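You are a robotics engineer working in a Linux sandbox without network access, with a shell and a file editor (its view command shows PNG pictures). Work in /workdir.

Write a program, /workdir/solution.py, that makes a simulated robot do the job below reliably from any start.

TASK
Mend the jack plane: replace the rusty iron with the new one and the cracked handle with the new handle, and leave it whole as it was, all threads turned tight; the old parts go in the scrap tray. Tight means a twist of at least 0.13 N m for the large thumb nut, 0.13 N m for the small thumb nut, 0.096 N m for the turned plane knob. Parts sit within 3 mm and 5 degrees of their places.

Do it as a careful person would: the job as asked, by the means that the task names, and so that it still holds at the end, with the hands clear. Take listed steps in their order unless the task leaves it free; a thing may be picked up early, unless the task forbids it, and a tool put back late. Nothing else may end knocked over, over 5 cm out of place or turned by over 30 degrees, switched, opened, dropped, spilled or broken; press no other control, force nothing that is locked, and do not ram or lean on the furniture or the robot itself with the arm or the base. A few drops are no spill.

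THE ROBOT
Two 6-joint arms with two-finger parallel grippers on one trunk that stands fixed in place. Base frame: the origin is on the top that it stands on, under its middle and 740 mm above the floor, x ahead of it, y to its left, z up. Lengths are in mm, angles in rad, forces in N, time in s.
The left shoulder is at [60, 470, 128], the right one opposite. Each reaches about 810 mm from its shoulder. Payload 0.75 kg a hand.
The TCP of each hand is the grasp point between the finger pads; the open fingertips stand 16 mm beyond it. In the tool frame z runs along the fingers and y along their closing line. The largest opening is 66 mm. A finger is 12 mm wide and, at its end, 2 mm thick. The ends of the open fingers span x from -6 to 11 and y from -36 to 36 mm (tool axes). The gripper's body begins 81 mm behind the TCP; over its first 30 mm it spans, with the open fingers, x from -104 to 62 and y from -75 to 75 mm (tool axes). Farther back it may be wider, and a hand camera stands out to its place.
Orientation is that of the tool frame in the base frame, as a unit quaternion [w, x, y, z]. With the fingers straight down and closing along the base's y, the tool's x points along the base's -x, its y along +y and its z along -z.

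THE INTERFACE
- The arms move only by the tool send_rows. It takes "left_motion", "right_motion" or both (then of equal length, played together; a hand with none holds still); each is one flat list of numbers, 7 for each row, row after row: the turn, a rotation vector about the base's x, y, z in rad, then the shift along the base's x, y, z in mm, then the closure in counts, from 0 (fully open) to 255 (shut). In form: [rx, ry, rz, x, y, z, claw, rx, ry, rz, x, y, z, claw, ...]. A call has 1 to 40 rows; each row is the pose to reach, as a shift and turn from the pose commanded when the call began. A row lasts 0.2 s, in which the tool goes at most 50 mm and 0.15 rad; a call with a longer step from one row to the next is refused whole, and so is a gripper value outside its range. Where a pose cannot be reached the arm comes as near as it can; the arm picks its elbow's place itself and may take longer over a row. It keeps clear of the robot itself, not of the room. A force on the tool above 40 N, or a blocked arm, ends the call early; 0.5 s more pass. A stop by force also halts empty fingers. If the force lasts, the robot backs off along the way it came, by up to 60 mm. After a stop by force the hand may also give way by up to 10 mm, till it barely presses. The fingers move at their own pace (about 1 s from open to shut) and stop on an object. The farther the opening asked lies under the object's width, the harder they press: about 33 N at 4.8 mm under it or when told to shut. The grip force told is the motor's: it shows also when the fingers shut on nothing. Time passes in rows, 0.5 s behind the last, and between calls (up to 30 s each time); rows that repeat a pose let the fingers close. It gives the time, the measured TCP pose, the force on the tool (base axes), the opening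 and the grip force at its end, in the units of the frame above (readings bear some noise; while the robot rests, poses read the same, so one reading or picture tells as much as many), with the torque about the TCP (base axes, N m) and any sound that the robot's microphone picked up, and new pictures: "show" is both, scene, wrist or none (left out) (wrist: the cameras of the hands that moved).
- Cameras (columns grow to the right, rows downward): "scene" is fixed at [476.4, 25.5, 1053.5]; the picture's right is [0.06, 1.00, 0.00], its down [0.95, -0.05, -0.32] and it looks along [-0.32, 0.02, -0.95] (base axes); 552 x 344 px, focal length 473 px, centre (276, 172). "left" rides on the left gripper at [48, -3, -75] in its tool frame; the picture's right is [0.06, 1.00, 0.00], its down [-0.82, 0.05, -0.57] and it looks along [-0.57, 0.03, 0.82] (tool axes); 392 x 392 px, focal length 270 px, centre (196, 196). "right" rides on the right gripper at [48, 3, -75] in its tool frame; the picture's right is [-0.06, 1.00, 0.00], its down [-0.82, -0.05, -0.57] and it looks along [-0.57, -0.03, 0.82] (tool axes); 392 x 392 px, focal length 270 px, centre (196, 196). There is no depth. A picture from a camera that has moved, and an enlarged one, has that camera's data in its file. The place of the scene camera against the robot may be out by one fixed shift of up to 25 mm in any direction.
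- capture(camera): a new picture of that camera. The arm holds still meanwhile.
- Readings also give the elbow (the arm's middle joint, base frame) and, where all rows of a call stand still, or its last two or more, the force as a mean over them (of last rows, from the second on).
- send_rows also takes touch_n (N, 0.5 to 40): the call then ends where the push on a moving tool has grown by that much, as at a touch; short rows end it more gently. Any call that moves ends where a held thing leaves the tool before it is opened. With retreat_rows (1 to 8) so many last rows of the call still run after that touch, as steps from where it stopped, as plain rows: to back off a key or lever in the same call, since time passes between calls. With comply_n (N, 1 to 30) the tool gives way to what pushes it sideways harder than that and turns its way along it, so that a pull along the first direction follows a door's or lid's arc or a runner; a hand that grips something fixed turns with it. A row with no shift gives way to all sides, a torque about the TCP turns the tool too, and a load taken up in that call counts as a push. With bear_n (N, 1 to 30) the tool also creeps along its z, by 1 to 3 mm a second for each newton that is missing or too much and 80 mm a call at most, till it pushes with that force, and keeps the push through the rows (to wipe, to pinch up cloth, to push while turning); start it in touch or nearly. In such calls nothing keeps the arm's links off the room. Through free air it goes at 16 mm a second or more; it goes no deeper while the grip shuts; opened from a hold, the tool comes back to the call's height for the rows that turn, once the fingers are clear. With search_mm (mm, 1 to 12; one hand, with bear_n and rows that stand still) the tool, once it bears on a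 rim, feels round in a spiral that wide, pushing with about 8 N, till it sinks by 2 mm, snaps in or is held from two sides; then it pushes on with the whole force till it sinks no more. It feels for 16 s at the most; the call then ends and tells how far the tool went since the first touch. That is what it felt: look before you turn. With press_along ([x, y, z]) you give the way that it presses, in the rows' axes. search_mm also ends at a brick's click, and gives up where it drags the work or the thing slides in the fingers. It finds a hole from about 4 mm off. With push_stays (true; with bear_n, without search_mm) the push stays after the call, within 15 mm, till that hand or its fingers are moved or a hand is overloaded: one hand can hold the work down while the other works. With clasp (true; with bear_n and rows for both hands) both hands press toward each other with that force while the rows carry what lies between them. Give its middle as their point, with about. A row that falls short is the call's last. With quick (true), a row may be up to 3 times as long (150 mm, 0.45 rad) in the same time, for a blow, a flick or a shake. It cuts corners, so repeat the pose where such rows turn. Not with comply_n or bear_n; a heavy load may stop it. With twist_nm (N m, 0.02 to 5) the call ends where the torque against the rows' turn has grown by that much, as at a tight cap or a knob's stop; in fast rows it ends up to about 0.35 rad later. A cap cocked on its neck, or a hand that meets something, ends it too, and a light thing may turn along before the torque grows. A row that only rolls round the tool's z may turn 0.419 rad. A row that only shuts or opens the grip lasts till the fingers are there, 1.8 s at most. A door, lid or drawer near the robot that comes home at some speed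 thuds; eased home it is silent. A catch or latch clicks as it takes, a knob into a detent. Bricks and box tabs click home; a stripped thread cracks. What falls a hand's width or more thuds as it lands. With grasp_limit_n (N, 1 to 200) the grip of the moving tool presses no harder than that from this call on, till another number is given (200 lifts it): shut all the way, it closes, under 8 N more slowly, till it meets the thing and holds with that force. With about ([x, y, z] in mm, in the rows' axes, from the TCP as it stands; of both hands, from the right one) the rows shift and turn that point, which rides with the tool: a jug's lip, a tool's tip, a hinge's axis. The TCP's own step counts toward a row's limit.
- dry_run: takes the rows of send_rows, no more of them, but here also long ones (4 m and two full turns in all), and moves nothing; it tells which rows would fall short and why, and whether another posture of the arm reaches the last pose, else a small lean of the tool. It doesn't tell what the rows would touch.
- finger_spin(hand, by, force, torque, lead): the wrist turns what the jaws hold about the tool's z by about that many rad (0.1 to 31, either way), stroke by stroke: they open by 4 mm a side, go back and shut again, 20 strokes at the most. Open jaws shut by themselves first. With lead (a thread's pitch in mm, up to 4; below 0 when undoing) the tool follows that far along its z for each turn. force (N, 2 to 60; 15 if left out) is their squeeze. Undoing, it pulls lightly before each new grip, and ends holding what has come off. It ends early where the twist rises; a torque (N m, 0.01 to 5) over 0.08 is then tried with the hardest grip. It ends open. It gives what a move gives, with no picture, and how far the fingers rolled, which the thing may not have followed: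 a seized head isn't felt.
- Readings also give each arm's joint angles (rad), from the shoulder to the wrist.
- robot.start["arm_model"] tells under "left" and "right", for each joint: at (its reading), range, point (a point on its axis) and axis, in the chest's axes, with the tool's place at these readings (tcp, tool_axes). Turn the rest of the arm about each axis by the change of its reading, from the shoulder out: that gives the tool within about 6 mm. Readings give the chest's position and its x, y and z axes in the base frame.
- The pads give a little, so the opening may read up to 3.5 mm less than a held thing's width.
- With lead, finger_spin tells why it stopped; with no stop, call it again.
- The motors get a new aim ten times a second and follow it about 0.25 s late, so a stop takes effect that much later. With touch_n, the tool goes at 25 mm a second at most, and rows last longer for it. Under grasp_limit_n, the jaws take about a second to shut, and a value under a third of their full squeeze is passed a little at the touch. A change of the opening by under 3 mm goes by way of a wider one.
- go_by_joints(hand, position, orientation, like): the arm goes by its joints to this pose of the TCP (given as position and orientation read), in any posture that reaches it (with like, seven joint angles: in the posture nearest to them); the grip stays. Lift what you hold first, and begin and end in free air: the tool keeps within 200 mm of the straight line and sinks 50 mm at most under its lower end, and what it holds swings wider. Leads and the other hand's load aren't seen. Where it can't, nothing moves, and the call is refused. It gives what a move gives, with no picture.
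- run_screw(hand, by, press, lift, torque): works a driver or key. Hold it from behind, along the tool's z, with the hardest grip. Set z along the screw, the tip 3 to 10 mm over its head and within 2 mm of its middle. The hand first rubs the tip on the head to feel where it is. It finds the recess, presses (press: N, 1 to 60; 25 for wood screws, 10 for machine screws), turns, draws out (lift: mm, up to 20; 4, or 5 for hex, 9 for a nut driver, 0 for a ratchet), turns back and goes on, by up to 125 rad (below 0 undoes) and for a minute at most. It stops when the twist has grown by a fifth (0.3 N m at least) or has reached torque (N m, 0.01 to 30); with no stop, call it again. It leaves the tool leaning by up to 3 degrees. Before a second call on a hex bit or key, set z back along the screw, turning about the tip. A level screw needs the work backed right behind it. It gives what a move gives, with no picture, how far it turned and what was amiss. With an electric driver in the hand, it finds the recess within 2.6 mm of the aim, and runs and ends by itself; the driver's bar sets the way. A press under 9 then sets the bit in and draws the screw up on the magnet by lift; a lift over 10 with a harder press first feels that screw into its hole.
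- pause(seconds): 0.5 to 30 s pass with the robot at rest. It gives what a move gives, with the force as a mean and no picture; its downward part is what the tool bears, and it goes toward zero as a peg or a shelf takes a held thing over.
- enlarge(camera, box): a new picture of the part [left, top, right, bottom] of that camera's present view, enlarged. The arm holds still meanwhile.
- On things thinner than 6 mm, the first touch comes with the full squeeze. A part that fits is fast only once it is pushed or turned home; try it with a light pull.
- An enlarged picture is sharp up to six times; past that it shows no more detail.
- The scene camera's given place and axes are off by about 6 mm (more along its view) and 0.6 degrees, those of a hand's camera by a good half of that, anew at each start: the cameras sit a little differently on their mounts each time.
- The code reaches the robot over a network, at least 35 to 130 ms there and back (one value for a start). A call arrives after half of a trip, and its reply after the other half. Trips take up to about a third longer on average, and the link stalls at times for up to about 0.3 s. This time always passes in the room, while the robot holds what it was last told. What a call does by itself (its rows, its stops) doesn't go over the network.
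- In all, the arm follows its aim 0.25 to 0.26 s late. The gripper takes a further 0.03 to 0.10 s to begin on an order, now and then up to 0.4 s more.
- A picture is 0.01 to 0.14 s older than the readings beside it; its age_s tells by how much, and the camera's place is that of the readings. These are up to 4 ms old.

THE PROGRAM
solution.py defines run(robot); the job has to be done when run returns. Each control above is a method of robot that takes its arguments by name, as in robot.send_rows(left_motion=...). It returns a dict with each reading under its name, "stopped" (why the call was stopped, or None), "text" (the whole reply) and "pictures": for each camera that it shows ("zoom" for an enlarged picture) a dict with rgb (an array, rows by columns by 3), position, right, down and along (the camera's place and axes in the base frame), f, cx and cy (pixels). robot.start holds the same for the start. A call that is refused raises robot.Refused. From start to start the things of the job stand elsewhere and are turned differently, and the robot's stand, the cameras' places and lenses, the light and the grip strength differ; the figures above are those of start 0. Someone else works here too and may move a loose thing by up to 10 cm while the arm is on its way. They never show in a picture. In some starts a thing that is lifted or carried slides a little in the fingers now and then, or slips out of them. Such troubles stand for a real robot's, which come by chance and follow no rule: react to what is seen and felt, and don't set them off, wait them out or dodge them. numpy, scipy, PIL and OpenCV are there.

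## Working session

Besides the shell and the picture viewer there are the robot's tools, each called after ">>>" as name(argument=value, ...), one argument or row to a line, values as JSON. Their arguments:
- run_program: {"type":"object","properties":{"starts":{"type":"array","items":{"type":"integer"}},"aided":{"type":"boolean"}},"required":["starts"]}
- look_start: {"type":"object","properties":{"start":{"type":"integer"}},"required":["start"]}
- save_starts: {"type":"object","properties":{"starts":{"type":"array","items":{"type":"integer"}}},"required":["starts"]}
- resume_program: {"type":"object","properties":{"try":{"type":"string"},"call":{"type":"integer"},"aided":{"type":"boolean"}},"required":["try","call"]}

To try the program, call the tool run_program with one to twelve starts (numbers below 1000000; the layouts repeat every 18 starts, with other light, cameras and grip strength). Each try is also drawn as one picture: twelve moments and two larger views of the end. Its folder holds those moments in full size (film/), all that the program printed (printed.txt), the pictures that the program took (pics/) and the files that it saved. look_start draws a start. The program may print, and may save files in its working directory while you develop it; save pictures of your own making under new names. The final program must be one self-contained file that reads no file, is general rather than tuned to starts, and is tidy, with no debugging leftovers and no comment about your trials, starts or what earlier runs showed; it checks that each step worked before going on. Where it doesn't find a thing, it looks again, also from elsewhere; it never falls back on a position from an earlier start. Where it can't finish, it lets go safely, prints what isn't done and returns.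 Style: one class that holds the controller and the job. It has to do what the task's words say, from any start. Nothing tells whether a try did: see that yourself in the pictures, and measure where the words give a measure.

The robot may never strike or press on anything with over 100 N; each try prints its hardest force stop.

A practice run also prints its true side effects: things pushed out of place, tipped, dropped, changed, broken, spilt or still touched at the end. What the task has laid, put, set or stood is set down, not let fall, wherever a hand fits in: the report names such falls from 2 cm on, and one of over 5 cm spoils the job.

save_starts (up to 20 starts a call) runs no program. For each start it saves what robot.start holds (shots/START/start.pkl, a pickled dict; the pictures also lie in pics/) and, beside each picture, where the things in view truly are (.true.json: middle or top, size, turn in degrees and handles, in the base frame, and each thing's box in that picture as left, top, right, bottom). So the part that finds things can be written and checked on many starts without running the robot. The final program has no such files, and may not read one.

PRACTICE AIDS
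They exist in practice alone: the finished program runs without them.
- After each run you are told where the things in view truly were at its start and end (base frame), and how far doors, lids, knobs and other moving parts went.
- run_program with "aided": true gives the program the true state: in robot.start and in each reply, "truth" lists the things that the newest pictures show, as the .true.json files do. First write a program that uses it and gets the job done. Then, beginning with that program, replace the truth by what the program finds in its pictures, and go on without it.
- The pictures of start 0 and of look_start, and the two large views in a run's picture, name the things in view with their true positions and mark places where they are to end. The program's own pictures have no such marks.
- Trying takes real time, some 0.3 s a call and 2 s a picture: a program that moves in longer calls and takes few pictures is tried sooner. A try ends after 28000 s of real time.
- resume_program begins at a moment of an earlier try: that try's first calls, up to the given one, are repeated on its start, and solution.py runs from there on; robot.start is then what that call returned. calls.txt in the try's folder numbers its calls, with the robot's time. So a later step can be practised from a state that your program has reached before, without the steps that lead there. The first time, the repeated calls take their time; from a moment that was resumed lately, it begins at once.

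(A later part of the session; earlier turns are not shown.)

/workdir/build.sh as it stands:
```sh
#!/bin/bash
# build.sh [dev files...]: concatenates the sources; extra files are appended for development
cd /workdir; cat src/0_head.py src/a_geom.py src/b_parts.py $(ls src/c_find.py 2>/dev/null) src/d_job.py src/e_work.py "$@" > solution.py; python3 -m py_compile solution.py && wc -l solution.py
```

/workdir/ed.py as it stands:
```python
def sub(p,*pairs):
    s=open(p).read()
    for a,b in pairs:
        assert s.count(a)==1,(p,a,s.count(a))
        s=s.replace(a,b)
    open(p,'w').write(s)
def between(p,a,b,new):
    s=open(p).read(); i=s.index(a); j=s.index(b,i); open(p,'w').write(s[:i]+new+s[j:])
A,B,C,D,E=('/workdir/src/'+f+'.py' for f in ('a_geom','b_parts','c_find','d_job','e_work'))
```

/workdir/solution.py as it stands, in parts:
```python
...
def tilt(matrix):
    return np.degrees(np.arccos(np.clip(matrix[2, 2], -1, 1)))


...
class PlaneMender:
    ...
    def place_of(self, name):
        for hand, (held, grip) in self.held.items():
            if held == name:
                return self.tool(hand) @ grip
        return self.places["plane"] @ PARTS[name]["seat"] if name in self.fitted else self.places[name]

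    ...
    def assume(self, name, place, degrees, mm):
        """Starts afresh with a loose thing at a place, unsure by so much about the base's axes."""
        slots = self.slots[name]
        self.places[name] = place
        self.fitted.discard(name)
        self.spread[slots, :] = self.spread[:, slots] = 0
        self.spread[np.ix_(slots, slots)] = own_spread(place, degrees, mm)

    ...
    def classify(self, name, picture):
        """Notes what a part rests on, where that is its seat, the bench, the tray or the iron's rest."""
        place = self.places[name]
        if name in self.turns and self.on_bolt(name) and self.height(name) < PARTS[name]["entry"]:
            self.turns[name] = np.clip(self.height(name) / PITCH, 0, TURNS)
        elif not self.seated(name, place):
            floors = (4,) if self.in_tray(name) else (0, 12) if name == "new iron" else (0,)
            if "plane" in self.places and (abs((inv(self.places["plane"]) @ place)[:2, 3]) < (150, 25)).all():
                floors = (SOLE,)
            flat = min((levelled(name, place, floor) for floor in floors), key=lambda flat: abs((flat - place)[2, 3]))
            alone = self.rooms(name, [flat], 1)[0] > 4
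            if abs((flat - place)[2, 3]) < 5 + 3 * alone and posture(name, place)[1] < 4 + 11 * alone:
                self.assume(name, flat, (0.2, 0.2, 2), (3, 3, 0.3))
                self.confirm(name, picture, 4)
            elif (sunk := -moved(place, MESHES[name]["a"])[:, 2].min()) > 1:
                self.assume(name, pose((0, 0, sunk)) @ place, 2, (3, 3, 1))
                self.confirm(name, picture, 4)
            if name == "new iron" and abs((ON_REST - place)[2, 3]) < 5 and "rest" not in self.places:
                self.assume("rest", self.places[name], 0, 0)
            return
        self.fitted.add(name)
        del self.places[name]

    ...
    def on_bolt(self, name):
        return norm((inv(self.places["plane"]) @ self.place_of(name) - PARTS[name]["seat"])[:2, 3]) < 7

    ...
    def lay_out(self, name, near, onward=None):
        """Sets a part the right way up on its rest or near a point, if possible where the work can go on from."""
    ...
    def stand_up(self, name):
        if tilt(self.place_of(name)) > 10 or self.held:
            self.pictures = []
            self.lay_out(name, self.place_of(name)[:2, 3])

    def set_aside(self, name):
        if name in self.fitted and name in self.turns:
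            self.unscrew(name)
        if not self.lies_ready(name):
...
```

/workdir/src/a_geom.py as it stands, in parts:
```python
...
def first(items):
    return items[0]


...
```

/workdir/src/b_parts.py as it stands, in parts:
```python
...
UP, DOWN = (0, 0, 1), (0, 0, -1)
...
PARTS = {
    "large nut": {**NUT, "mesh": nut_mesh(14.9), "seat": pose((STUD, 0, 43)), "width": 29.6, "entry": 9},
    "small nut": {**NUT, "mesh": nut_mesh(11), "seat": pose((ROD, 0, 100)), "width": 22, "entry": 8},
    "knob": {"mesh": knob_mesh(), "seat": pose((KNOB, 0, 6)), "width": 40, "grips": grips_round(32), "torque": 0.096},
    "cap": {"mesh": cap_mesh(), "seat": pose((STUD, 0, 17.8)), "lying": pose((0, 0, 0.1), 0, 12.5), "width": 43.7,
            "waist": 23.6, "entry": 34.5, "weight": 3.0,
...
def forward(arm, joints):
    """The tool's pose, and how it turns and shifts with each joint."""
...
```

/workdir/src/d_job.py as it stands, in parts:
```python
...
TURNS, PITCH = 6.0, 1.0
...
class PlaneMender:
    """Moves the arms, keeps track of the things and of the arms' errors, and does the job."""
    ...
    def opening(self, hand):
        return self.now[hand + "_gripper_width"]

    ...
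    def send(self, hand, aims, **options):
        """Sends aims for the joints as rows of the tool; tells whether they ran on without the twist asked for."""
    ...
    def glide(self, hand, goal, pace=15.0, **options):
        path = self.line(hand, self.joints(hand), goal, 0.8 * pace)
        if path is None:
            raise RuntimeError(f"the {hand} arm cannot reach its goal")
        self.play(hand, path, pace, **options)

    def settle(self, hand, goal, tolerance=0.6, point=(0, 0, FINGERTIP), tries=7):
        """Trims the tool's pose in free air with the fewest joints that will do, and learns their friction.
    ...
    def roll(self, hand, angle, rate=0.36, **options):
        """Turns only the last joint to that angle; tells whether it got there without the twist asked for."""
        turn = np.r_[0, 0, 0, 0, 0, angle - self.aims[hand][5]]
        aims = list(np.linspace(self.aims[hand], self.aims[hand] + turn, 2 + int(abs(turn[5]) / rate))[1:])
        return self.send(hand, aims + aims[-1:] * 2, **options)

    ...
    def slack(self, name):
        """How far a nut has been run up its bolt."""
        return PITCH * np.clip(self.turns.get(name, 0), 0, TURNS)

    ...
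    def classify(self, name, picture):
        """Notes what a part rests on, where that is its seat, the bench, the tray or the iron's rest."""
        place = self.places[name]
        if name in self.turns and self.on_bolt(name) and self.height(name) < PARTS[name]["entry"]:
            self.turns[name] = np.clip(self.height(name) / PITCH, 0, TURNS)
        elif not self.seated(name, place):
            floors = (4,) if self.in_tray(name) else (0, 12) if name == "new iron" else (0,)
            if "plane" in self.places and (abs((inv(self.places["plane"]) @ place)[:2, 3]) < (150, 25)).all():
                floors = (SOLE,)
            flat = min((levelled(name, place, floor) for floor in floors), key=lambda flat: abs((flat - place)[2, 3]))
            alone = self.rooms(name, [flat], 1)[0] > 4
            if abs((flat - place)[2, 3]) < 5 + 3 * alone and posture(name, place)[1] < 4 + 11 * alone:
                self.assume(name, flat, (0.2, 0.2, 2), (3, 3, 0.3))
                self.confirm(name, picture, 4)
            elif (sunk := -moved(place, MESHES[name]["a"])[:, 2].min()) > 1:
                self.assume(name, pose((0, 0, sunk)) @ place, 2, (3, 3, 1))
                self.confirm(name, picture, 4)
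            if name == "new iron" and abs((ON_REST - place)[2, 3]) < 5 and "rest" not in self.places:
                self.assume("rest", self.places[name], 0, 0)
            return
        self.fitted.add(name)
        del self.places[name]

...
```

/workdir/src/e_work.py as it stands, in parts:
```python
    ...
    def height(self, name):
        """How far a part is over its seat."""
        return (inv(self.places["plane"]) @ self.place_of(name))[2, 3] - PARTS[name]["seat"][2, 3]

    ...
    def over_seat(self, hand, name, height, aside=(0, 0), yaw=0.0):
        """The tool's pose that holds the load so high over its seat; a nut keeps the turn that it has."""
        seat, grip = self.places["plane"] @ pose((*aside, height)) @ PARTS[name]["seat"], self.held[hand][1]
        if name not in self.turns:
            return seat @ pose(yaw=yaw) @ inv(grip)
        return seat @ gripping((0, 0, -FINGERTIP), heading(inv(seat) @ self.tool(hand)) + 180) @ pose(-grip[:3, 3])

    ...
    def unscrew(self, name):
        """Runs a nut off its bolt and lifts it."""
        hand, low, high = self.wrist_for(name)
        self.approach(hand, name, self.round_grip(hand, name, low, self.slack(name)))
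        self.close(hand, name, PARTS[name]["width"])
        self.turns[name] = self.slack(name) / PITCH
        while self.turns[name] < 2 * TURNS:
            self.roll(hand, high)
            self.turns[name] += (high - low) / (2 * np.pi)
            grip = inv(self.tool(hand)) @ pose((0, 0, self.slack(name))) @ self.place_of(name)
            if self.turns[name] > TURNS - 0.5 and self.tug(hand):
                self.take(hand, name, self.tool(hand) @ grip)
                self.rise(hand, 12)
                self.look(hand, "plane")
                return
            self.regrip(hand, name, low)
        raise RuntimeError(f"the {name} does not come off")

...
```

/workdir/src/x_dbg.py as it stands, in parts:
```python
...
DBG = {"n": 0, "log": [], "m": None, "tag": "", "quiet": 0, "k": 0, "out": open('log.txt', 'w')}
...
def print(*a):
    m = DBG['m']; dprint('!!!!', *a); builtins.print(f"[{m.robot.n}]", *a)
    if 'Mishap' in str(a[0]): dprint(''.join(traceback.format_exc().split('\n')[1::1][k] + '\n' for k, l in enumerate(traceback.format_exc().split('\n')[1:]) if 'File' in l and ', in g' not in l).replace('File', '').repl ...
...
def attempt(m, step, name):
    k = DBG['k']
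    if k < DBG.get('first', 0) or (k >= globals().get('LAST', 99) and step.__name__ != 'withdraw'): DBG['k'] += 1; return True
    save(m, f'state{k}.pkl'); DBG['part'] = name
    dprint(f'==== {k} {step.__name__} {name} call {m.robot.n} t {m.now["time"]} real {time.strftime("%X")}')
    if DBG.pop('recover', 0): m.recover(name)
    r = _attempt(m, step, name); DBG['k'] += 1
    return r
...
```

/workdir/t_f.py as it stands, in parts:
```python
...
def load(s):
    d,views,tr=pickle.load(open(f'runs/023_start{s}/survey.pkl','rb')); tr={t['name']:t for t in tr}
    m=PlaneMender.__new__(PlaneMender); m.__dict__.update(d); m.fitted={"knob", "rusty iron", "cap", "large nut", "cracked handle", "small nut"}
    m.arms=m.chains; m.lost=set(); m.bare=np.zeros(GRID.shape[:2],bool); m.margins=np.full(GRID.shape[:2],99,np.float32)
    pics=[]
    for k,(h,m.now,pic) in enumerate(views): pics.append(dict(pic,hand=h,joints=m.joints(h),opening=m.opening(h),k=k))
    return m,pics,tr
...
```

```bash
cd /workdir && python3 - <<'EOF'
import pickle
for s,ks in ((201,(472,473,474,499,500,501,502,523,524,525,526)),(199,(568,569,570,593,594,598,599,600))):
    L=pickle.load(open(f'runs/042_start{s}/log.pkl','rb'))
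    for n,k,kw,r in L:
        if n in ks:
            print(s,n,k,len(kw.get('left_motion',[]))//7,r['time'],r['left_position'],r['left_contact_force'],r['left_torque'],r['left_gripper_width'],r['left_grasp_force'],[l for l in r['text'].split('\n') if 'heard' in l or 'stopped' in l])
EOF
grep -l 'held thing left' runs/04[012]*/log.txt | while read f; do echo $f $(grep -A8 'STOP.*held thing' $f | grep -o ', in [a-z_]*' | grep -v 'attempt\|, in g$\|send\|play' | tr -d ',' | tr '\n' ' '); done
```

```text
201 472 send_rows 6 1054.8 [134.3, 165.8, 133.5] [0.8, -0.8, -3.5] [-0.13, 0.02, 0.0] 20.5 33.0 []
201 473 send_rows 5 1056.4 [135.1, 165.5, 141.4] [-0.3, 0.7, -2.2] [-0.11, -0.06, 0.0] 0.0 23.1 []
201 474 send_rows 5 1057.2 [135.4, 164.7, 143.8] [-0.8, -1.9, 0.5] [0.13, -0.02, -0.01] 0.0 22.9 ['stopped in row 1 (left hand): the held thing left the tool; the commanded pose is now the measured one']
201 499 send_rows 1 1111.1 [134.3, 166.1, 125.6] [0.0, 0.0, -0.1] [0.11, -0.02, 0.0] 20.4 32.3 []
201 500 send_rows 18 1114.1 [131.7, 166.3, 125.4] [-0.5, 0.7, 0.2] [-0.14, 0.0, -0.01] 0.1 25.6 ['stopped in row 12 (left hand): the held thing left the tool; the commanded pose is now the measured one']
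201 501 send_rows 1 1115.1 [132.2, 166.5, 125.4] [-0.6, -1.3, -0.3] [0.07, 0.04, 0.03] 13.1 0.1 []
201 502 go_by_joints 0 1115.9 [132.2, 166.5, 125.4] [0.6, -0.2, -0.5] [-0.02, 0.0, 0.0] 13.1 0.1 []
201 523 send_rows 1 1158.3 [141.9, 153.1, 125.0] [0.3, -0.2, 0.0] [0.1, 0.0, 0.02] 20.7 33.4 []
201 524 send_rows 19 1162.2 [138.5, 150.8, 125.4] [-0.3, 0.4, -0.5] [0.02, -0.03, 0.0] 0.1 25.9 ['stopped in row 17 (left hand): the held thing left the tool; the commanded pose is now the measured one']
201 525 send_rows 1 1163.2 [138.5, 150.8, 125.4] [-0.4, 0.7, -1.3] [-0.07, -0.01, 0.02] 12.7 0.1 []
201 526 go_by_joints 0 1164.0 [138.6, 150.8, 125.4] [0.6, -0.3, -0.2] [0.09, 0.01, -0.01] 12.7 0.1 []
199 568 send_rows 5 1193.3 [101.1, 159.7, 139.7] [0.1, -1.7, -3.1] [-0.07, 0.02, 0.0] 20.0 33.4 []
199 569 send_rows 5 1194.9 [101.4, 159.9, 153.1] [-0.6, 0.2, -0.3] [0.0, -0.07, 0.01] 0.2 23.4 []
199 570 send_rows 1 1195.6 [101.4, 159.9, 153.0] [-0.7, 0.2, 0.4] [0.12, -0.01, 0.07] 0.2 23.7 ['stopped in row 1 (left hand): the held thing left the tool; the commanded pose is now the measured one']
199 593 send_rows 1 1247.2 [100.3, 161.0, 123.7] [-0.3, -0.6, 0.3] [-0.02, 0.04, -0.02] 20.5 32.9 []
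199 594 send_rows 19 1251.7 [99.5, 160.6, 123.4] [-1.0, -0.5, 0.8] [0.12, 0.02, -0.14] 20.5 32.9 []
199 598 send_rows 1 1258.9 [99.1, 160.5, 123.2] [-0.3, -0.5, 0.8] [0.0, 0.02, 0.01] 20.6 32.8 []
199 599 send_rows 19 1261.9 [97.9, 161.6, 123.0] [1.0, 0.1, 0.4] [0.0, 0.01, 0.02] 0.0 23.3 ['stopped in row 13 (left hand): the held thing left the tool; the commanded pose is now the measured one']
199 600 send_rows 1 1262.9 [98.1, 161.6, 123.0] [0.0, -0.5, 0.2] [0.07, -0.01, 0.01] 12.9 0.1 []
runs/040_start180/log.txt in screw_on in start_nut in fetch in pick in lift in pull
runs/041_start185/log.txt in set_aside in lay_out in in move in put
runs/041_start191/log.txt in set_aside in unscrew in rise
runs/042_start199/log.txt in set_aside in unscrew in look in photo in set_aside in unscrew in roll
runs/042_start201/log.txt in set_aside in unscrew in rise in set_aside in unscrew in roll in set_aside in unscrew in roll in screw_on in start_nut in travel
runs/042_start207/log.txt in screw_on in start_nut in fetch in pick in lift in pull
runs/042_start208/log.txt in set_aside in unscrew in rise in set_aside in unscrew in roll
```

```bash
cd /workdir && grep -v '"", line\|fit o\|travel\|glide' runs/042_start199/log.txt | awk '/held thing left/ && !f {f=1} f && n<52 {print; n++}' | cut -c1-170; echo; echo ======; grep -v '"", line\|fit o\|travel\|glide' runs/042_start208/log.txt | awk '/held thing left/ && !f {f=1} f && n<48 {print; n++}' | cut -c1-170
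```

```text
  [570] send_rows {'show': 'wrist'} STOP stopped in row 1 (left hand): the held thing left the tool; the commanded pose is now the measured one
!!!! Mishap: the left arm stopped in row 1 (left hand): the held thing left the tool; the commanded pose is now the measured one.

---- recover small nut set()
[571-572 t1197] anchor left [ 95.72 163.75 153.84] F [1.3, 0.1, -0.9]
[576-576 t1206] candidates small nut  TRUE small thu [97, 161, 113] -116 0
[578-578 t1212] candidates small nut [ 97.1 164.3 101.6] y93.8 t2.5 TRUE small thu [97, 161, 113] -116 0
[578-585 t1229] study left small nut True [ 94.7 162.9  99.9] y94.0 t0.1 fitted True TRUE small thu [97, 161, 113] -116 0
[585-585 t1229] wrist_for small nut left -2.9 2.9
[587-588 t1240] look left plane jack plan [105, 63, 54] 94 0 | small thu [97, 161, 113] -116 0
[589-589 t1242] settle left at [ 95. 164. 157.] miss [0.2 0.  0.2] [ 0.3 -0.1 -1.2] F [0.1, -1.0, 0.7] w 34.9
[589-590 t1243] look left plane jack plan [105, 63, 54] 94 0 | small thu [97, 161, 113] -116 0
[591-592 t1246] look left plane jack plan [105, 63, 54] 94 0 | small thu [97, 161, 113] -116 0
[592-592 t1246] settle left at [ 95. 164. 122.] miss [-0.1 -0.1  0.1] [ 0.3 -0.2 -1.2] F [0.3, -0.4, -0.1] w 34.9
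[592-593 t1247] close left small nut w 20.5 G 32.9
[593-594 t1252] roll left True j5 2.887 lag 0.013 Tz -0.14 F [-1.0, -0.5, 0.8] turns 3.19
[595-596 t1257] roll left True j5 -2.892 lag -0.008 Tz 0.04 F [-0.2, -0.1, 1.2] turns 4.12
[596-597 t1258] look left plane jack plan [105, 63, 54] 95 0 | small thu [96, 161, 113] -114 0
[597-597 t1258] settle left at [ 94. 164. 122.] miss [ 0.  0. -0.] [-0.6 -0.1 -0.3] F [-0.3, -0.9, 0.3] w 35.6
[597-598 t1259] close left small nut w 20.6 G 32.8
  [599] send_rows {} STOP stopped in row 13 (left hand): the held thing left the tool; the commanded pose is now the measured one
!!!! Mishap: the left arm stopped in row 13 (left hand): the held thing left the tool; the commanded pose is now the measured one.

---- recover small nut set()
[600-601 t1264] anchor left [ 92.54 165.03 122.61] F [-0.3, 0.7, -0.3]
[605-605 t1272] candidates plane [108.   59.   -3.1] y94.2 t1.3 TRUE jack plan [111, 50, 54] 95 0
[605-612 t1289] study left plane True [108.8  50.7  -0. ] y94.0 t0.1 fitted False TRUE jack plan [111, 50, 54] 95 0
[612-612 t1289] wrist_for small nut left -2.9 2.9
[614-615 t1296] look left plane jack plan [111, 50, 54] 95 0 | small thu [103, 148, 113] -127 0
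[616-616 t1298] settle left at [102. 148. 158.] miss [ 0.1 -0.  -0. ] [ 0.6 -0.6 -1.2] F [-0.4, 0.3, -0.4] w 35.0
[616-617 t1299] look left plane jack plan [111, 50, 54] 95 0 | small thu [103, 148, 113] -127 0
[618-619 t1302] look left plane jack plan [111, 50, 54] 95 0 | small thu [103, 148, 113] -127 0
[619-619 t1302] settle left at [102. 149. 123.] miss [-0.1 -0.1 -0.1] [ 0.2  0.4 -0.9] F [-0.4, -0.3, -0.5] w 35.0
[619-620 t1303] close left small nut w 20.8 G 32.8
[620-621 t1307] roll left True j5 2.897 lag 0.003 Tz 0.04 F [-0.4, -2.3, 0.3] turns 4.12
[622-623 t1313] roll left True j5 -2.889 lag -0.011 Tz 0.03 F [-0.2, 0.1, -0.3] turns 5.04
[623-624 t1314] look left plane jack plan [111, 50, 54] 95 0 | small thu [103, 148, 113] -155 0
[624-624 t1314] settle left at [101. 149. 124.] miss [-0.2 -0.   0.1] [ 0.1  0.3 -0.6] F [0.1, -0.7, -0.8] w 34.9
[624-625 t1315] close left small nut w 20.6 G 33.0
[625-626 t1319] roll left True j5 2.901 lag -0.001 Tz -0.01 F [0.8, -0.9, 0.4] turns 5.04
[626-628 t1322] tug left True F [-0.5, -0.1, -2.6]
[628-628 t1322] take left small nut [-0.32  0.36 18.49]
[629-630 t1325] look left plane jack plan [111, 50, 54] 95 0 | small thu [104, 148, 139] 177 1 grip [-0.1  0.  -0. ] [-0.3  0.3 19.7] h 30.6
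[630-630 t1325] plan small nut None
[630-630 t1325] plan small nut left tool tilt 1 -> [180. 130.   0.] y-45.0 t0.0
[633-634 t1339] settle left at [180. 130.  30.] miss [-0.4  0.2 -0.2] [-0.3 -0.3 -0.6] F [-0.9, 0.9, -0.7] w 20.6
[641-642 t1351] look left small nut small thu [181, 129, 7] 52 0
==== 10 scrap cracked handle call 642 t 1350.7 real 04:57:51
[642-642 t1351] plan cracked handle None
[642-642 t1351] plan cracked handle None
[642-642 t1351] plan cracked handle left tool tilt 0 -> [200.   5.   0.] y90.0 t0.0
[644-645 t1359] look left plane jack plan [111, 50, 54] 95 0 | cracked h [103, 148, 53] 95 0

======
  [128] send_rows {} STOP stopped in row 5 (left hand): the held thing left the tool; the commanded pose is now the measured one
!!!! Mishap: the left arm stopped in row 5 (left hand): the held thing left the tool; the commanded pose is now the measured one.

---- recover large nut set()
[129-130 t387] anchor left [170.    64.36  93.63] F [-0.5, 0.6, 0.3]
[134-134 t399] candidates large nut [172.6  65.6  44.3] y86.7 t5.8 TRUE large thu [168, 62, 56] -114 0
[134-141 t415] study left large nut True [168.5  64.2  43. ] y87.4 t0.0 fitted True TRUE large thu [168, 62, 56] -114 0
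[141-141 t415] wrist_for large nut left -2.9 2.9
[143-144 t422] look left plane jack plan [169, 78, 54] 87 0 | large thu [168, 62, 56] -114 0
[145-145 t424] settle left at [169.  64. 100.] miss [0.1 0.1 0.2] [-0.3 -0.4 -0.7] F [0.7, 0.8, 0.2] w 42.4
[145-146 t425] look left plane jack plan [169, 78, 54] 87 0 | large thu [168, 62, 56] -114 0
[147-148 t428] look left plane jack plan [169, 78, 54] 87 0 | large thu [168, 62, 56] -114 0
[148-153 t436] settle left at [168.  64.  65.] miss [ 0.1 -0.2 -0.1] [ 0.  -0.2 -0.5] F [0.0, -0.2, -0.3] w 42.4
[153-154 t437] close left large nut w 29.0 G 30.2
  [155] send_rows {} STOP stopped in row 8 (left hand): the held thing left the tool; the commanded pose is now the measured one
!!!! Mishap: the left arm stopped in row 8 (left hand): the held thing left the tool; the commanded pose is now the measured one.

---- recover large nut set()
[156-157 t440] anchor left [173.18  66.15  66.25] F [0.5, 0.0, 0.3]
[161-161 t448] candidates plane [155.7  71.8   0.3] y92.7 t0.6 TRUE jack plan [155, 68, 54] 92 0
[161-168 t466] study left plane True [157.1  69.7   0. ] y92.8 t0.0 fitted False TRUE jack plan [155, 68, 54] 92 0
[168-168 t466] wrist_for large nut left -2.9 2.9
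[171-172 t481] look left plane jack plan [155, 68, 54] 92 0 | large thu [155, 52, 56] -156 0
[173-173 t483] settle left at [158.  54. 100.] miss [-0.1 -0.   0.1] [-0.1 -0.1 -0.9] F [0.3, 0.5, 0.4] w 42.5
[173-174 t484] look left plane jack plan [155, 68, 54] 92 0 | large thu [155, 52, 56] -156 0
[175-176 t488] look left plane jack plan [155, 68, 54] 92 0 | large thu [155, 52, 56] -156 0
[176-178 t490] settle left at [157.  54.  65.] miss [-0.2 -0.2  0.3] [ 0.   0.  -0.2] F [0.2, 0.8, -0.5] w 42.5
[178-179 t492] close left large nut w 28.5 G 30.0
[179-180 t496] roll left True j5 2.890 lag 0.010 Tz -0.02 F [-0.2, -2.7, 0.3] turns 3.91
[181-182 t502] roll left True j5 -2.902 lag 0.002 Tz 0.02 F [-0.1, -0.9, 0.6] turns 4.83
[182-183 t502] look left plane jack plan [155, 67, 54] 92 0 | large thu [155, 51, 56] 174 0
[183-183 t502] settle left at [157.  54.  66.] miss [ 0.  -0.3 -0.4] [0.  0.1 0.2] F [0.0, 0.2, -1.6] w 42.3
[183-184 t504] close left large nut w 28.9 G 30.3
[184-185 t508] roll left True j5 2.897 lag 0.003 Tz -0.02 F [0.4, -1.1, 0.0] turns 4.83
[185-187 t512] tug left True F [-0.1, 0.4, -2.8]
[187-187 t512] take left large nut [ 0.11 -0.06 18.02]
[188-189 t514] look left plane jack plan [155, 67, 54] 92 0 | large thu [155, 52, 81] 146 0 grip [-0.1 -2.4 -0. ] [-0.8  0.1 16.7] h 31.8
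[189-189 t514] plan large nut None
[189-189 t514] plan large nut left tool tilt 0 -> [240.  80.   0.] y180.0 t0.0
[193-193 t534] settle left at [240.  80.  28.] miss [0.1 0.1 0.1] [-0.7  0.8 -0.9] F [0.2, 1.4, -0.6] w 28.8
[200-201 t546] look left large nut large thu [239, 76, 7] -129 0
==== 4 set_aside cap call 201 t 546.3 real 04:46:56
[201-201 t546] plan cap None
[201-201 t546] plan cap left tool tilt 0 -> [260.  180.    0.1] y-90.0 t12.5
[203-204 t556] look left plane jack plan [155, 67, 54] 92 0 | lever cap [156, 44, 26] 92 0
[205-205 t558] settle left at [158.  47.  80.] miss [0.1 0.  0.2] [-0.1 -0.7 -0.7] F [0.0, -1.0, 0.1] w 56.6
[205-206 t559] look left plane jack plan [155, 67, 54] 92 0 | lever cap [156, 44, 26] 92 0
[207-208 t563] look left plane jack plan [155, 67, 54] 92 0 | lever cap [156, 44, 26] 92 0
```

```bash
cd /workdir && python3 - <<'EOF'
from ed import *
sub(D,('''            self.turns[name] = np.clip(self.height(name) / PITCH, 0, TURNS)
''','''            self.turns[name] = np.clip(max(self.height(name) / PITCH, self.turns[name]), 0, TURNS)
'''))
sub(E,('''        """Runs a nut off its bolt and lifts it."""
''','''        """Runs a nut off its bolt and lifts it; one that is at the thread's end already is tried with a pull first."""
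'''),
('''        self.turns[name] = self.slack(name) / PITCH
        while self.turns[name] < 2 * TURNS:
            self.roll(hand, high)
            self.turns[name] += (high - low) / (2 * np.pi)
            grip =''','''        self.turns[name] = self.slack(name) / PITCH
        for stroke in range(int(2 * TURNS * 2 * np.pi / (high - low))):
            if stroke or self.turns[name] < TURNS - 0.5:
                self.roll(hand, high)
                self.turns[name] += (high - low) / (2 * np.pi)
            grip ='''))
EOF
cat mkresume.py; ls runs/042_start201/*.pkl runs/042_start208/*.pkl | tr '\n' ' '; sed -n '470,478p' runs/042_start201/calls.txt
```

```text
import sys,pickle,base64
b=open(f'runs/{sys.argv[1]}/state{sys.argv[2]}.pkl','rb').read()
open('src/x_state.py','w').write(f'STATE = {base64.b64encode(b)!r}\n'+(f'LAST = {sys.argv[3]}\n' if len(sys.argv)>3 else '')+('RECOVER = 1\n' if 'r' in sys.argv[2] else ''))
print('call',pickle.loads(b)[1])
runs/042_start201/log.pkl runs/042_start201/state0.pkl runs/042_start201/state1.pkl runs/042_start201/state10.pkl runs/042_start201/state11.pkl runs/042_start201/state12.pkl runs/042_start201/state12r697.pkl runs/042_start201/state13.pkl runs/042_start201/state14.pkl runs/042_start201/state15.pkl runs/042_start201/state16.pkl runs/042_start201/state2.pkl runs/042_start201/state3.pkl runs/042_start201/state4.pkl runs/042_start201/state5.pkl runs/042_start201/state6.pkl runs/042_start201/state7.pkl runs/042_start201/state8.pkl runs/042_start201/state9.pkl runs/042_start201/state9r474.pkl runs/042_start201/state9r500.pkl runs/042_start201/state9r524.pkl runs/042_start208/log.pkl runs/042_start208/state0.pkl runs/042_start208/state1.pkl runs/042_start208/state10.pkl runs/042_start208/state11.pkl runs/042_start208/state12.pkl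 runs/042_start208/state13.pkl runs/042_start208/state14.pkl runs/042_start208/state15.pkl runs/042_start208/state16.pkl runs/042_start208/state2.pkl runs/042_start208/state3.pkl runs/042_start208/state3r128.pkl runs/042_start208/state3r155.pkl runs/042_start208/state4.pkl runs/042_start208/state5.pkl runs/042_start208/state6.pkl runs/042_start208/state7.pkl runs/042_start208/state8.pkl runs/042_start208/state9.pkl 470 1048.8 s send_rows
471 1053.0 s send_rows
472 1054.8 s send_rows
473 1056.4 s send_rows
474 1057.2 s send_rows
475 1058.2 s send_rows
476 1059.0 s go_by_joints
477 1061.8 s send_rows
478 1063.2 s send_rows
```

```bash
cd /workdir && cat > src/x_back.py <<'EOF'


def _drop(m, hand, why):
    name = m.held[hand][0]
    if (name, why) in DBG.setdefault('drops', []): return
    DBG['drops'].append((name, why))
    origin = forward(m.arms[hand], m.aims[hand])[0]; w = 255 * (1 - (m.opening(hand) + 8) / 66)
    m.now = m.robot.send_rows(**{hand + '_motion': np.ravel([np.r_[np.zeros(6), w]] * 3).tolist()})
    m.rise(hand, 30)
    m.send(hand, [m.aims[hand]])
    raise RuntimeError(f"INJECTED drop of {name} at {why}")
_rise, _thread = PlaneMender.rise, PlaneMender.thread
def rise(m, hand, height):
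    if hand in m.held and height == 12 and not DBG.get('in'):
        DBG['in'] = 1
        try: _drop(m, hand, 'tug')
        finally: DBG['in'] = 0
    return _rise(m, hand, height)
def thread(m, hand, name, depth, attempt, **o):
    if name in m.turns and (name, 'thread') not in DBG.get('drops', []):
        m.glide(hand, m.over_seat(hand, name, PARTS[name]['entry'] + 2), 8); m.settle(hand, m.over_seat(hand, name, PARTS[name]['entry'] + 2), 0.6); _drop(m, hand, 'thread')
    return _thread(m, hand, name, depth, attempt, **o)
PlaneMender.rise, PlaneMender.thread = rise, thread
def exp(m):
    for step, name in [(m.survey, None), (m.stand_up, "new handle"), (m.locate, "new iron"), (m.set_aside, "small nut"), (m.screw_on, "small nut"), (m.set_aside, "large nut"), (m.screw_on, "large nut"), (m.withdraw, None)]:
        if not m.attempt(step, name): print('GAVE UP', name); break
EOF
./build.sh src/x_dbg.py src/x_back.py
```

```text
2173 solution.py
```

>>> run_program(
  starts=[198,200,202,203,204,206],
  aided=true,
)

```text
start 198: the program ran to its end; ended at 1284 s after 523 calls; force stops 0; side effects: none; picture: runs/043_start198/film.png
truly, at the start (base frame, mm): jack plane middle [164.0, -20.0, 54.0], turned 113.0 degrees; new iron middle [243.0, 322.0, 14.0], turned 75.0 degrees; lever cap middle [173.0, -41.0, 26.0], turned 113.0 degrees; new handle middle [53.0, 199.0, 47.0], turned -3.0 degrees; turned plane knob middle [212.0, -130.0, 32.0], turned 113.0 degrees; large thumb nut middle [171.0, -35.0, 50.0], turned 113.0 degrees; small thumb nut middle [126.0, 70.0, 107.0], turned 113.0 degrees; rusty iron middle [171.0, -35.0, 16.0], turned 113.0 degrees; cracked handle middle [126.0, 70.0, 53.0], turned 113.0 degrees; scrap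 top [210.0, -280.0, 4.0], turned 90.0 degrees; scrap tray middle [210.0, -280.0, 14.0], turned 90.0 degrees; iron rest middle [214.0, 330.0, 6.0], turned 75.0 degrees
truly, at the end (base frame, mm): jack plane middle [162.0, -16.0, 54.0], turned 112.0 degrees; new iron middle [243.0, 322.0, 14.0], turned 75.0 degrees; lever cap middle [171.0, -37.0, 26.0], turned 112.0 degrees; new handle middle [53.0, 199.0, 47.0], turned -3.0 degrees; turned plane knob middle [207.0, -127.0, 32.0], turned 112.0 degrees; large thumb nut middle [183.0, -83.0, 14.0], turned -85.0 degrees; small thumb nut middle [125.0, 75.0, 107.0], turned -132.0 degrees; rusty iron middle [168.0, -32.0, 16.0], turned 112.0 degrees; cracked handle middle [125.0, 75.0, 53.0], turned 112.0 degrees; scrap top [210.0, -280.0, 4.0], turned 90.0 degrees; scrap tray middle [210.0, -280.0, 14.0], turned 90.0 degrees; plane leaflet middle [-174.0, -66.0, 133.0], turned 87.0 degrees; iron rest middle [214.0, 330.0, 6.0], turned 75.0 degrees
[133] Mishap: INJECTED drop of small nut at tug.
[203] Mishap: INJECTED drop of small nut at thread.
[385] Mishap: INJECTED drop of large nut at tug.
[416] Mishap: the fingers missed the large nut.
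[438] Mishap: the fingers missed the large nut.
[459] Mishap: the fingers missed the large nut.
[480] Mishap: the fingers missed the large nut.
[502] Mishap: the fingers missed the large nut.
[523] Mishap: the fingers missed the large nut.
[523] GAVE UP large nut

start 200: the program ran to its end; ended at 1388 s after 605 calls; force stops 0; side effects: none; picture: runs/043_start200/film.png
truly, at the start (base frame, mm): jack plane middle [161.0, 28.0, 54.0], turned 111.0 degrees; new iron middle [262.0, 318.0, 14.0], turned 107.0 degrees; lever cap middle [170.0, 7.0, 26.0], turned 111.0 degrees; new handle middle [33.0, 146.0, 47.0], turned -96.0 degrees; turned plane knob middle [205.0, -83.0, 32.0], turned 111.0 degrees; large thumb nut middle [167.0, 13.0, 50.0], turned 111.0 degrees; small thumb nut middle [125.0, 119.0, 107.0], turned 111.0 degrees; rusty iron middle [167.0, 13.0, 16.0], turned 111.0 degrees; cracked handle middle [125.0, 119.0, 53.0], turned 111.0 degrees; scrap top [160.0, -230.0, 4.0], turned 90.0 degrees; scrap tray middle [160.0, -230.0, 14.0], turned 90.0 degrees; iron rest middle [233.0, 309.0, 6.0], turned 107.0 degrees
truly, at the end (base frame, mm): jack plane middle [156.0, 44.0, 54.0], turned 110.0 degrees; new iron middle [262.0, 318.0, 14.0], turned 107.0 degrees; lever cap middle [164.0, 22.0, 26.0], turned 110.0 degrees; new handle middle [33.0, 146.0, 47.0], turned -96.0 degrees; turned plane knob middle [197.0, -68.0, 32.0], turned 110.0 degrees; large thumb nut middle [162.0, 29.0, 50.0], turned -82.0 degrees; small thumb nut middle [123.0, 137.0, 107.0], turned 172.0 degrees; rusty iron middle [162.0, 28.0, 16.0], turned 110.0 degrees; cracked handle middle [123.0, 136.0, 53.0], turned 110.0 degrees; scrap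 top [160.0, -230.0, 4.0], turned 90.0 degrees; iron rest middle [233.0, 309.0, 6.0], turned 107.0 degrees; scrap tray middle [160.0, -230.0, 14.0], turned 90.0 degrees
[133] Mishap: INJECTED drop of small nut at tug.
[210] Mishap: INJECTED drop of small nut at thread.
[399] Mishap: INJECTED drop of large nut at tug.
[476] Mishap: INJECTED drop of large nut at thread.

start 202: the program ran to its end; ended at 1384 s after 618 calls; force stops 0; side effects: none; picture: runs/043_start202/film.png
truly, at the start (base frame, mm): jack plane middle [154.0, 81.0, 54.0], turned 73.0 degrees; new iron middle [241.0, 388.0, 14.0], turned 96.0 degrees; lever cap middle [148.0, 59.0, 26.0], turned 73.0 degrees; new handle middle [-24.0, 178.0, 47.0], turned 81.0 degrees; turned plane knob middle [120.0, -34.0, 32.0], turned 73.0 degrees; large thumb nut middle [149.0, 65.0, 50.0], turned 73.0 degrees; small thumb nut middle [182.0, 175.0, 107.0], turned 73.0 degrees; rusty iron middle [149.0, 65.0, 16.0], turned 73.0 degrees; cracked handle middle [182.0, 175.0, 53.0], turned 73.0 degrees; iron rest middle [211.0, 385.0, 6.0], turned 96.0 degrees; scrap tray middle [160.0, -230.0, 14.0], turned 90.0 degrees
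truly, at the end (base frame, mm): jack plane middle [151.0, 95.0, 54.0], turned 73.0 degrees; new iron middle [241.0, 388.0, 14.0], turned 96.0 degrees; lever cap middle [144.0, 73.0, 26.0], turned 73.0 degrees; new handle middle [-24.0, 178.0, 47.0], turned 81.0 degrees; turned plane knob middle [116.0, -20.0, 32.0], turned 73.0 degrees; large thumb nut middle [147.0, 80.0, 50.0], turned 94.0 degrees; small thumb nut middle [180.0, 189.0, 107.0], turned -34.0 degrees; rusty iron middle [146.0, 79.0, 16.0], turned 73.0 degrees; cracked handle middle [180.0, 189.0, 53.0], turned 73.0 degrees; scrap top [160.0, -230.0, 4.0], turned 90.0 degrees; iron rest middle [211.0, 385.0, 6.0], turned 96.0 degrees; scrap tray middle [160.0, -230.0, 14.0], turned 90.0 degrees
[136] Mishap: INJECTED drop of small nut at tug.
[206] Mishap: INJECTED drop of small nut at thread.
[396] Mishap: INJECTED drop of large nut at tug.
[466] Mishap: INJECTED drop of large nut at thread.

start 203: the program ran to its end; ended at 1425 s after 624 calls; force stops 0; side effects: none; picture: runs/043_start203/film.png
truly, at the start (base frame, mm): jack plane middle [136.0, 35.0, 54.0], turned 94.0 degrees; new iron middle [227.0, 298.0, 14.0], turned 101.0 degrees; lever cap middle [137.0, 12.0, 26.0], turned 94.0 degrees; new handle middle [39.0, 89.0, 47.0], turned 176.0 degrees; turned plane knob middle [144.0, -85.0, 32.0], turned 94.0 degrees; large thumb nut middle [137.0, 19.0, 50.0], turned 94.0 degrees; small thumb nut middle [130.0, 132.0, 107.0], turned 94.0 degrees; rusty iron middle [137.0, 18.0, 16.0], turned 94.0 degrees; cracked handle middle [130.0, 132.0, 53.0], turned 94.0 degrees; scrap top [160.0, -230.0, 4.0], turned 90.0 degrees; iron rest middle [197.0, 293.0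, 6.0], turned 101.0 degrees; scrap tray middle [160.0, -230.0, 14.0], turned 90.0 degrees
truly, at the end (base frame, mm): jack plane middle [133.0, 47.0, 54.0], turned 92.0 degrees; new iron middle [227.0, 298.0, 14.0], turned 101.0 degrees; lever cap middle [134.0, 23.0, 26.0], turned 92.0 degrees; new handle middle [39.0, 89.0, 47.0], turned 176.0 degrees; turned plane knob middle [137.0, -73.0, 32.0], turned 92.0 degrees; large thumb nut middle [134.0, 31.0, 50.0], turned 38.0 degrees; small thumb nut middle [130.0, 145.0, 107.0], turned 4.0 degrees; rusty iron middle [134.0, 30.0, 16.0], turned 92.0 degrees; cracked handle middle [130.0, 145.0, 53.0], turned 92.0 degrees; scrap top [160.0, -230.0, 4.0], turned 90.0 degrees; iron rest middle [197.0, 293.0, 6.0], turned 101.0 degrees; scrap tray middle [160.0, -230.0, 14.0], turned 90.0 degrees
[133] Mishap: INJECTED drop of small nut at tug.
[199] Mishap: INJECTED drop of small nut at thread.
[399] Mishap: INJECTED drop of large nut at tug.
[472] Mishap: INJECTED drop of large nut at thread.

start 204: the program ran to its end; ended at 1240 s after 559 calls; force stops 0; side effects: none; picture: runs/043_start204/film.png
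truly, at the start (base frame, mm): jack plane middle [133.0, 35.0, 54.0], turned 104.0 degrees; new iron middle [266.0, 297.0, 14.0], turned 75.0 degrees; lever cap middle [138.0, 13.0, 26.0], turned 104.0 degrees; new handle middle [269.0, 170.0, 47.0], turned -165.0 degrees; turned plane knob middle [161.0, -82.0, 32.0], turned 104.0 degrees; large thumb nut middle [137.0, 19.0, 50.0], turned 104.0 degrees; small thumb nut middle [110.0, 130.0, 107.0], turned 104.0 degrees; rusty iron middle [137.0, 18.0, 16.0], turned 104.0 degrees; cracked handle middle [110.0, 130.0, 53.0], turned 104.0 degrees; scrap top [160.0, -230.0, 4.0], turned 90.0 degrees; scrap tray middle [160.0, -230.0, 14.0], turned 90.0 degrees; iron rest middle [237.0, 305.0, 6.0], turned 75.0 degrees
truly, at the end (base frame, mm): jack plane middle [131.0, 46.0, 54.0], turned 103.0 degrees; new iron middle [266.0, 297.0, 14.0], turned 75.0 degrees; lever cap middle [136.0, 23.0, 26.0], turned 103.0 degrees; new handle middle [269.0, 170.0, 47.0], turned -165.0 degrees; turned plane knob middle [158.0, -71.0, 32.0], turned 103.0 degrees; large thumb nut middle [135.0, 30.0, 50.0], turned 87.0 degrees; small thumb nut middle [110.0, 141.0, 107.0], turned -179.0 degrees; rusty iron middle [135.0, 29.0, 16.0], turned 103.0 degrees; cracked handle middle [110.0, 141.0, 53.0], turned 103.0 degrees; scrap top [160.0, -230.0, 4.0], turned 90.0 degrees; iron rest middle [237.0, 305.0, 6.0], turned 75.0 degrees; scrap tray middle [160.0, -230.0, 14.0], turned 90.0 degrees
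[130] Mishap: INJECTED drop of small nut at tug.
[177] Mishap: INJECTED drop of small nut at thread.
[382] Mishap: INJECTED drop of large nut at tug.
[448] Mishap: INJECTED drop of large nut at thread.

start 206: the program ran to its end; ended at 1347 s after 612 calls; force stops 0; side effects: none; picture: runs/043_start206/film.png
truly, at the start (base frame, mm): jack plane middle [135.0, 18.0, 54.0], turned 102.0 degrees; new iron middle [242.0, 252.0, 14.0], turned 69.0 degrees; lever cap middle [140.0, -4.0, 26.0], turned 102.0 degrees; new handle middle [275.0, -43.0, 47.0], turned 35.0 degrees; turned plane knob middle [160.0, -100.0, 32.0], turned 102.0 degrees; large thumb nut middle [139.0, 2.0, 50.0], turned 102.0 degrees; small thumb nut middle [116.0, 114.0, 107.0], turned 102.0 degrees; rusty iron middle [139.0, 1.0, 16.0], turned 102.0 degrees; cracked handle middle [116.0, 114.0, 53.0], turned 102.0 degrees; scrap top [210.0, -280.0, 4.0], turned 90.0 degrees; iron rest middle [214.0, 263.0, 6.0], turned 69.0 degrees; scrap tray middle [210.0, -280.0, 14.0], turned 90.0 degrees
truly, at the end (base frame, mm): jack plane middle [132.0, 27.0, 54.0], turned 99.0 degrees; new iron middle [242.0, 252.0, 14.0], turned 69.0 degrees; lever cap middle [135.0, 4.0, 26.0], turned 99.0 degrees; new handle middle [275.0, -43.0, 47.0], turned 35.0 degrees; turned plane knob middle [151.0, -91.0, 32.0], turned 99.0 degrees; large thumb nut middle [134.0, 11.0, 50.0], turned 72.0 degrees; small thumb nut middle [116.0, 124.0, 107.0], turned 78.0 degrees; rusty iron middle [134.0, 10.0, 16.0], turned 99.0 degrees; cracked handle middle [116.0, 124.0, 53.0], turned 99.0 degrees; scrap top [210.0, -280.0, 4.0], turned 90.0 degrees; scrap tray middle [210.0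, -280.0, 14.0], turned 90.0 degrees; iron rest middle [214.0, 263.0, 6.0], turned 69.0 degrees
[132] Mishap: INJECTED drop of small nut at tug.
[200] Mishap: INJECTED drop of small nut at thread.
[399] Mishap: INJECTED drop of large nut at tug.
[469] Mishap: INJECTED drop of large nut at thread.
```

```bash
cd /workdir && grep -v '"", line\|travel' runs/043_start198/log.txt | awk '/INJECTED drop of large/ && !f {f=1} f && n<75 {print; n++}' | cut -c1-200; ls runs/043_start198/pics | tail -20 | tr '\n' ' '
```

```text
!!!! Mishap: INJECTED drop of large nut at tug.

---- recover large nut set()
[390-390 t935] candidates large nut  TRUE large thu [165, -39, 54] -89 40
[392-392 t941] candidates large nut  TRUE large thu [165, -39, 54] -89 40
[394-394 t949] candidates large nut  TRUE large thu [165, -39, 54] -89 40
[396-396 t955] candidates large nut  TRUE large thu [165, -39, 54] -89 40
[396-396 t955] tumbled large nut [168.8 -40.7  41.3] y-108.3 t5.5 ; [166.5 -35.6  46.7] y-119.2 t40.9
   fit o108 confirm large nut share 0.90 step [ 7.9 -0.3  1.1] [ 0.1  3.6 -3. ]
   fit o109 confirm large nut share 0.60 step [-2.3  5.1 -2.3] [ 0.1 -2.2  2.2]
[396-399 t963] study right large nut False [171.3 -38.5  38.3] y-41.7 t9.7 fitted False TRUE large thu [165, -39, 54] -89 40
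   fit o110 confirm large nut share 0.88 step [-3.5  3.2 -0.6] [2.6 1.  2.1]
   fit o111 confirm large nut share 0.88 step [-6.6  1.2  2.5] [-2.6 -0.4 -4.4]
   fit o112 confirm large nut share 0.91 step [-1.3  0.2  0.5] [ 1.5 -0.7  1.7]
   fit o113 confirm large nut share 0.93 step [-4.6  2.3  0. ] [ 1.3 -1.7  1.4]
[408-408 t980] poise large nut [168.4 -34.6  48.4] y69.5 t42.4 large thu [165, -39, 54] -89 40
   fit o114 confirm large nut share 0.94 step [-0.  -0.1  0. ] [-1.1 -0.9  0.6]
   fit o115 confirm large nut share 0.92 step [ 0.1 -0.   0. ] [0.3 0.6 0.4]
   fit o116 confirm large nut share 0.99 step [-0.  -0.3  0.1] [ 1.2  0.5 -0.2]
[399-408 t980] study right large nut True [171.4 -30.6  43. ] y112.1 t0.0 fitted True TRUE large thu [165, -39, 54] -89 40
[408-408 t980] wrist_for large nut right -2.9 2.9
   fit o117 confirm plane share 0.78 step [ 0.5 -0.1 -0.5] [-1.5  1.1 -2.1]
[410-411 t992] look right plane jack plan [162, -16, 54] 112 0 | large thu [165, -39, 54] -89 40
[411-412 t994] glide right at [171. -31. 103.] miss [-0.  -0.1 -0.1] [ 0.7  0.3 -1.5] F [0.2, 0.8, 1.0] w 42.6
[412-412 t994] settle right at [171. -31. 103.] miss [-0.  -0.1 -0.1] [ 0.7  0.3 -1.5] F [0.2, 0.8, 1.0] w 42.6
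   fit o118 confirm plane share 0.71 step [-0.  -0.   0.2] [0.1 0.6 0.1]
[412-413 t995] look right plane jack plan [162, -16, 54] 112 0 | large thu [165, -39, 54] -89 40
[413-414 t997] glide right at [171. -31.  68.] miss [-0.2 -0.1  0.1] [-0.1 -0.4 -1.2] F [-0.8, -0.2, -0.8] w 42.6
   fit o119 confirm plane share 0.75 step [-0.  -0.1  0. ] [0.4 0.  0.4]
[414-415 t998] look right plane jack plan [162, -16, 54] 112 0 | large thu [165, -39, 54] -89 40
[415-415 t998] settle right at [171. -31.  68.] miss [-0.1 -0.   0.1] [-0.3  0.  -0.8] F [0.0, 1.3, -0.5] w 42.6
!!!! Mishap: the fingers missed the large nut.

---- recover large nut set()
[421-421 t1013] candidates plane [165.2 -15.4  -0. ] y112.0 t0.2 TRUE jack plan [162, -16, 54] 112 0
   fit o120 confirm plane share 0.81 step [-0.1 -0.  -0. ] [-0.1  0.1  0.2]
   fit o121 confirm plane share 0.80 step [-0.1 -0.1  0.1] [ 0.2 -0.1 -0.4]
   fit o122 confirm plane share 0.80 step [ 0.2  0.2 -0. ] [-1.2  1.   0.2]
   fit o123 confirm plane share 0.73 step [ 0.1  0.1 -0.2] [-0.5 -0.5 -1.1]
[421-428 t1031] study right plane True [164.4 -15.3  -0. ] y112.0 t0.0 fitted False TRUE jack plan [162, -16, 54] 112 0
[428-428 t1031] wrist_for large nut right -2.9 2.9
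   fit o124 confirm plane share 0.73 step [-0.2 -0.2  0.2] [ 0.4 -0.8  0.8]
[431-432 t1048] look right plane jack plan [162, -16, 54] 112 0 | large thu [183, -83, 14] -85 31
[432-433 t1050] glide right at [171. -31. 102.] miss [-0.1 -0.1  0.1] [ 0.  -0.2 -1.6] F [0.5, 2.1, -0.5] w 42.9
[433-433 t1050] settle right at [171. -31. 102.] miss [-0.1 -0.1  0.1] [ 0.  -0.2 -1.6] F [0.5, 2.1, -0.5] w 42.9
   fit o125 confirm plane share 0.70 step [ 0.  -0.1 -0.1] [-0.1  0.3  0. ]
[433-434 t1051] look right plane jack plan [162, -16, 54] 112 0 | large thu [183, -83, 14] -85 31
[434-435 t1053] glide right at [171. -31.  67.] miss [ 0.2 -0.1  0. ] [1.  1.7 0.3] F [-0.4, -2.9, -1.2] w 42.9
   fit o126 confirm plane share 0.67 step [0.  0.  0.1] [0.6 0.4 0.2]
   fit o127 confirm plane share 0.68 step [ 0.  -0.   0.1] [0.6 0.4 0.3]
[435-436 t1054] look right plane jack plan [162, -16, 54] 112 0 | large thu [183, -83, 14] -85 31
[436-437 t1056] settle right at [170. -31.  67.] miss [-0.5  0.   0.1] [-0.  -0.3  0.7] F [1.3, 3.0, 0.2] w 42.9
!!!! Mishap: the fingers missed the large nut.

---- recover large nut set()
[443-443 t1072] candidates plane [164.9 -15.2  -0.1] y111.9 t0.2 TRUE jack plan [162, -16, 54] 112 0
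   fit o128 confirm plane share 0.81 step [-0.1  0.   0. ] [0.  0.1 0. ]
   fit o129 confirm plane share 0.80 step [-0.1 -0.1  0.1] [ 0.1  0.2 -0.3]
   fit o130 confirm plane share 0.81 step [0.1 0.3 0.1] [-1.3  0.9  0.3]
   fit o131 confirm plane share 0.73 step [ 0.1  0.  -0.2] [ 0.1 -0.4 -0.7]
[443-450 t1089] study right plane True [163.7 -15.2  -0. ] y111.9 t0.0 fitted False TRUE jack plan [162, -16, 54] 112 0
[450-450 t1089] wrist_for large nut right -2.9 2.9
   fit o132 confirm plane share 0.71 step [-0.  -0.1 -0. ] [-0.2 -0.5  0.3]
[453-454 t1106] look right plane jack plan [162, -16, 54] 112 0 | large thu [183, -83, 14] -85 31
[454-455 t1108] glide right at [170. -31. 102.] miss [-0.2  0.   0.2] [ 1.2 -0.6 -1.5] F [0.9, 2.1, 0.1] w 42.6
[455-455 t1108] settle right at [170. -31. 102.] miss [-0.2  0.   0.2] [ 1.2 -0.6 -1.5] F [0.9, 2.1, 0.1] w 42.6
   fit o133 confirm plane share 0.68 step [-0.  -0.1  0. ] [0.4 0.5 0.1]
[455-456 t1109] look right plane jack plan [162, -16, 54] 112 0 | large thu [183, -83, 14] -85 31
[456-457 t1111] glide right at [170. -31.  67.] miss [-0.1 -0.1  0.3] [ 0.1 -0.2 -0.8] F [0.2, 1.5, -0.3] w 42.6
   fit o134 confirm plane share 0.70 step [ 0.  0. -0.] [0.5 0.1 0.3]
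[457-458 t1112] look right plane jack plan [162, -16, 54] 112 0 | large thu [183, -83, 14] -85 31
[458-458 t1112] settle right at [170. -31.  67.] miss [-0.1 -0.1  0.2] [ 0.   0.3 -0.6] F [0.5, 0.7, -0.1] w 42.6
!!!! Mishap: the fingers missed the large nut.

---- recover large nut set()
549_right.json 549_right.png 551_right.json 551_right.png 553_right.json 553_right.png 560_right.json 560_right.png 563_right.json 563_right.png 565_right.json 565_right.png 567_right.json 567_right.png 571_right.json 571_right.png 574_right.json 574_right.png 576_right.json 576_right.png 
```

```bash
cd /workdir && python3 - <<'EOF'
from ed import *
sub(D,('''        if name in self.turns and self.on_bolt(name) and self.height(name) < PARTS[name]["entry"]:
''','''        if name in self.turns and self.on_bolt(name) and self.height(name) < PARTS[name]["entry"] and tilt(place) < 15:
'''))
sub(E,('''                self.lay_out(name, self.place_of(name)[:2, 3])
            self.lost = {"plane", name} - self.fitted
''','''                self.lay_out(name, self.place_of(name)[:2, 3])
            if tries > 1 and name in self.fitted - {"knob"}:
                self.assume(name, self.place_of(name), 3, 3)
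            self.lost = {"plane", name} - self.fitted
'''))
EOF
ls runs/043_start198/state*r*; python3 mkresume.py 043_start198 5r438; ./build.sh src/x_dbg.py src/x_back.py src/x_state.py; cat >> solution.py <<'EOF'
DBG['drops']=[('large nut','tug'),('large nut','thread')]
_rec2 = PlaneMender.recover
PlaneMender.recover = lambda m, name, tries=2: _rec2(m, name, tries)
EOF
```

```text
runs/043_start198/state3r133.pkl
runs/043_start198/state4r203.pkl
runs/043_start198/state5r385.pkl
runs/043_start198/state5r416.pkl
runs/043_start198/state5r438.pkl
runs/043_start198/state5r459.pkl
runs/043_start198/state5r480.pkl
runs/043_start198/state5r502.pkl
call 438
2177 solution.py
```

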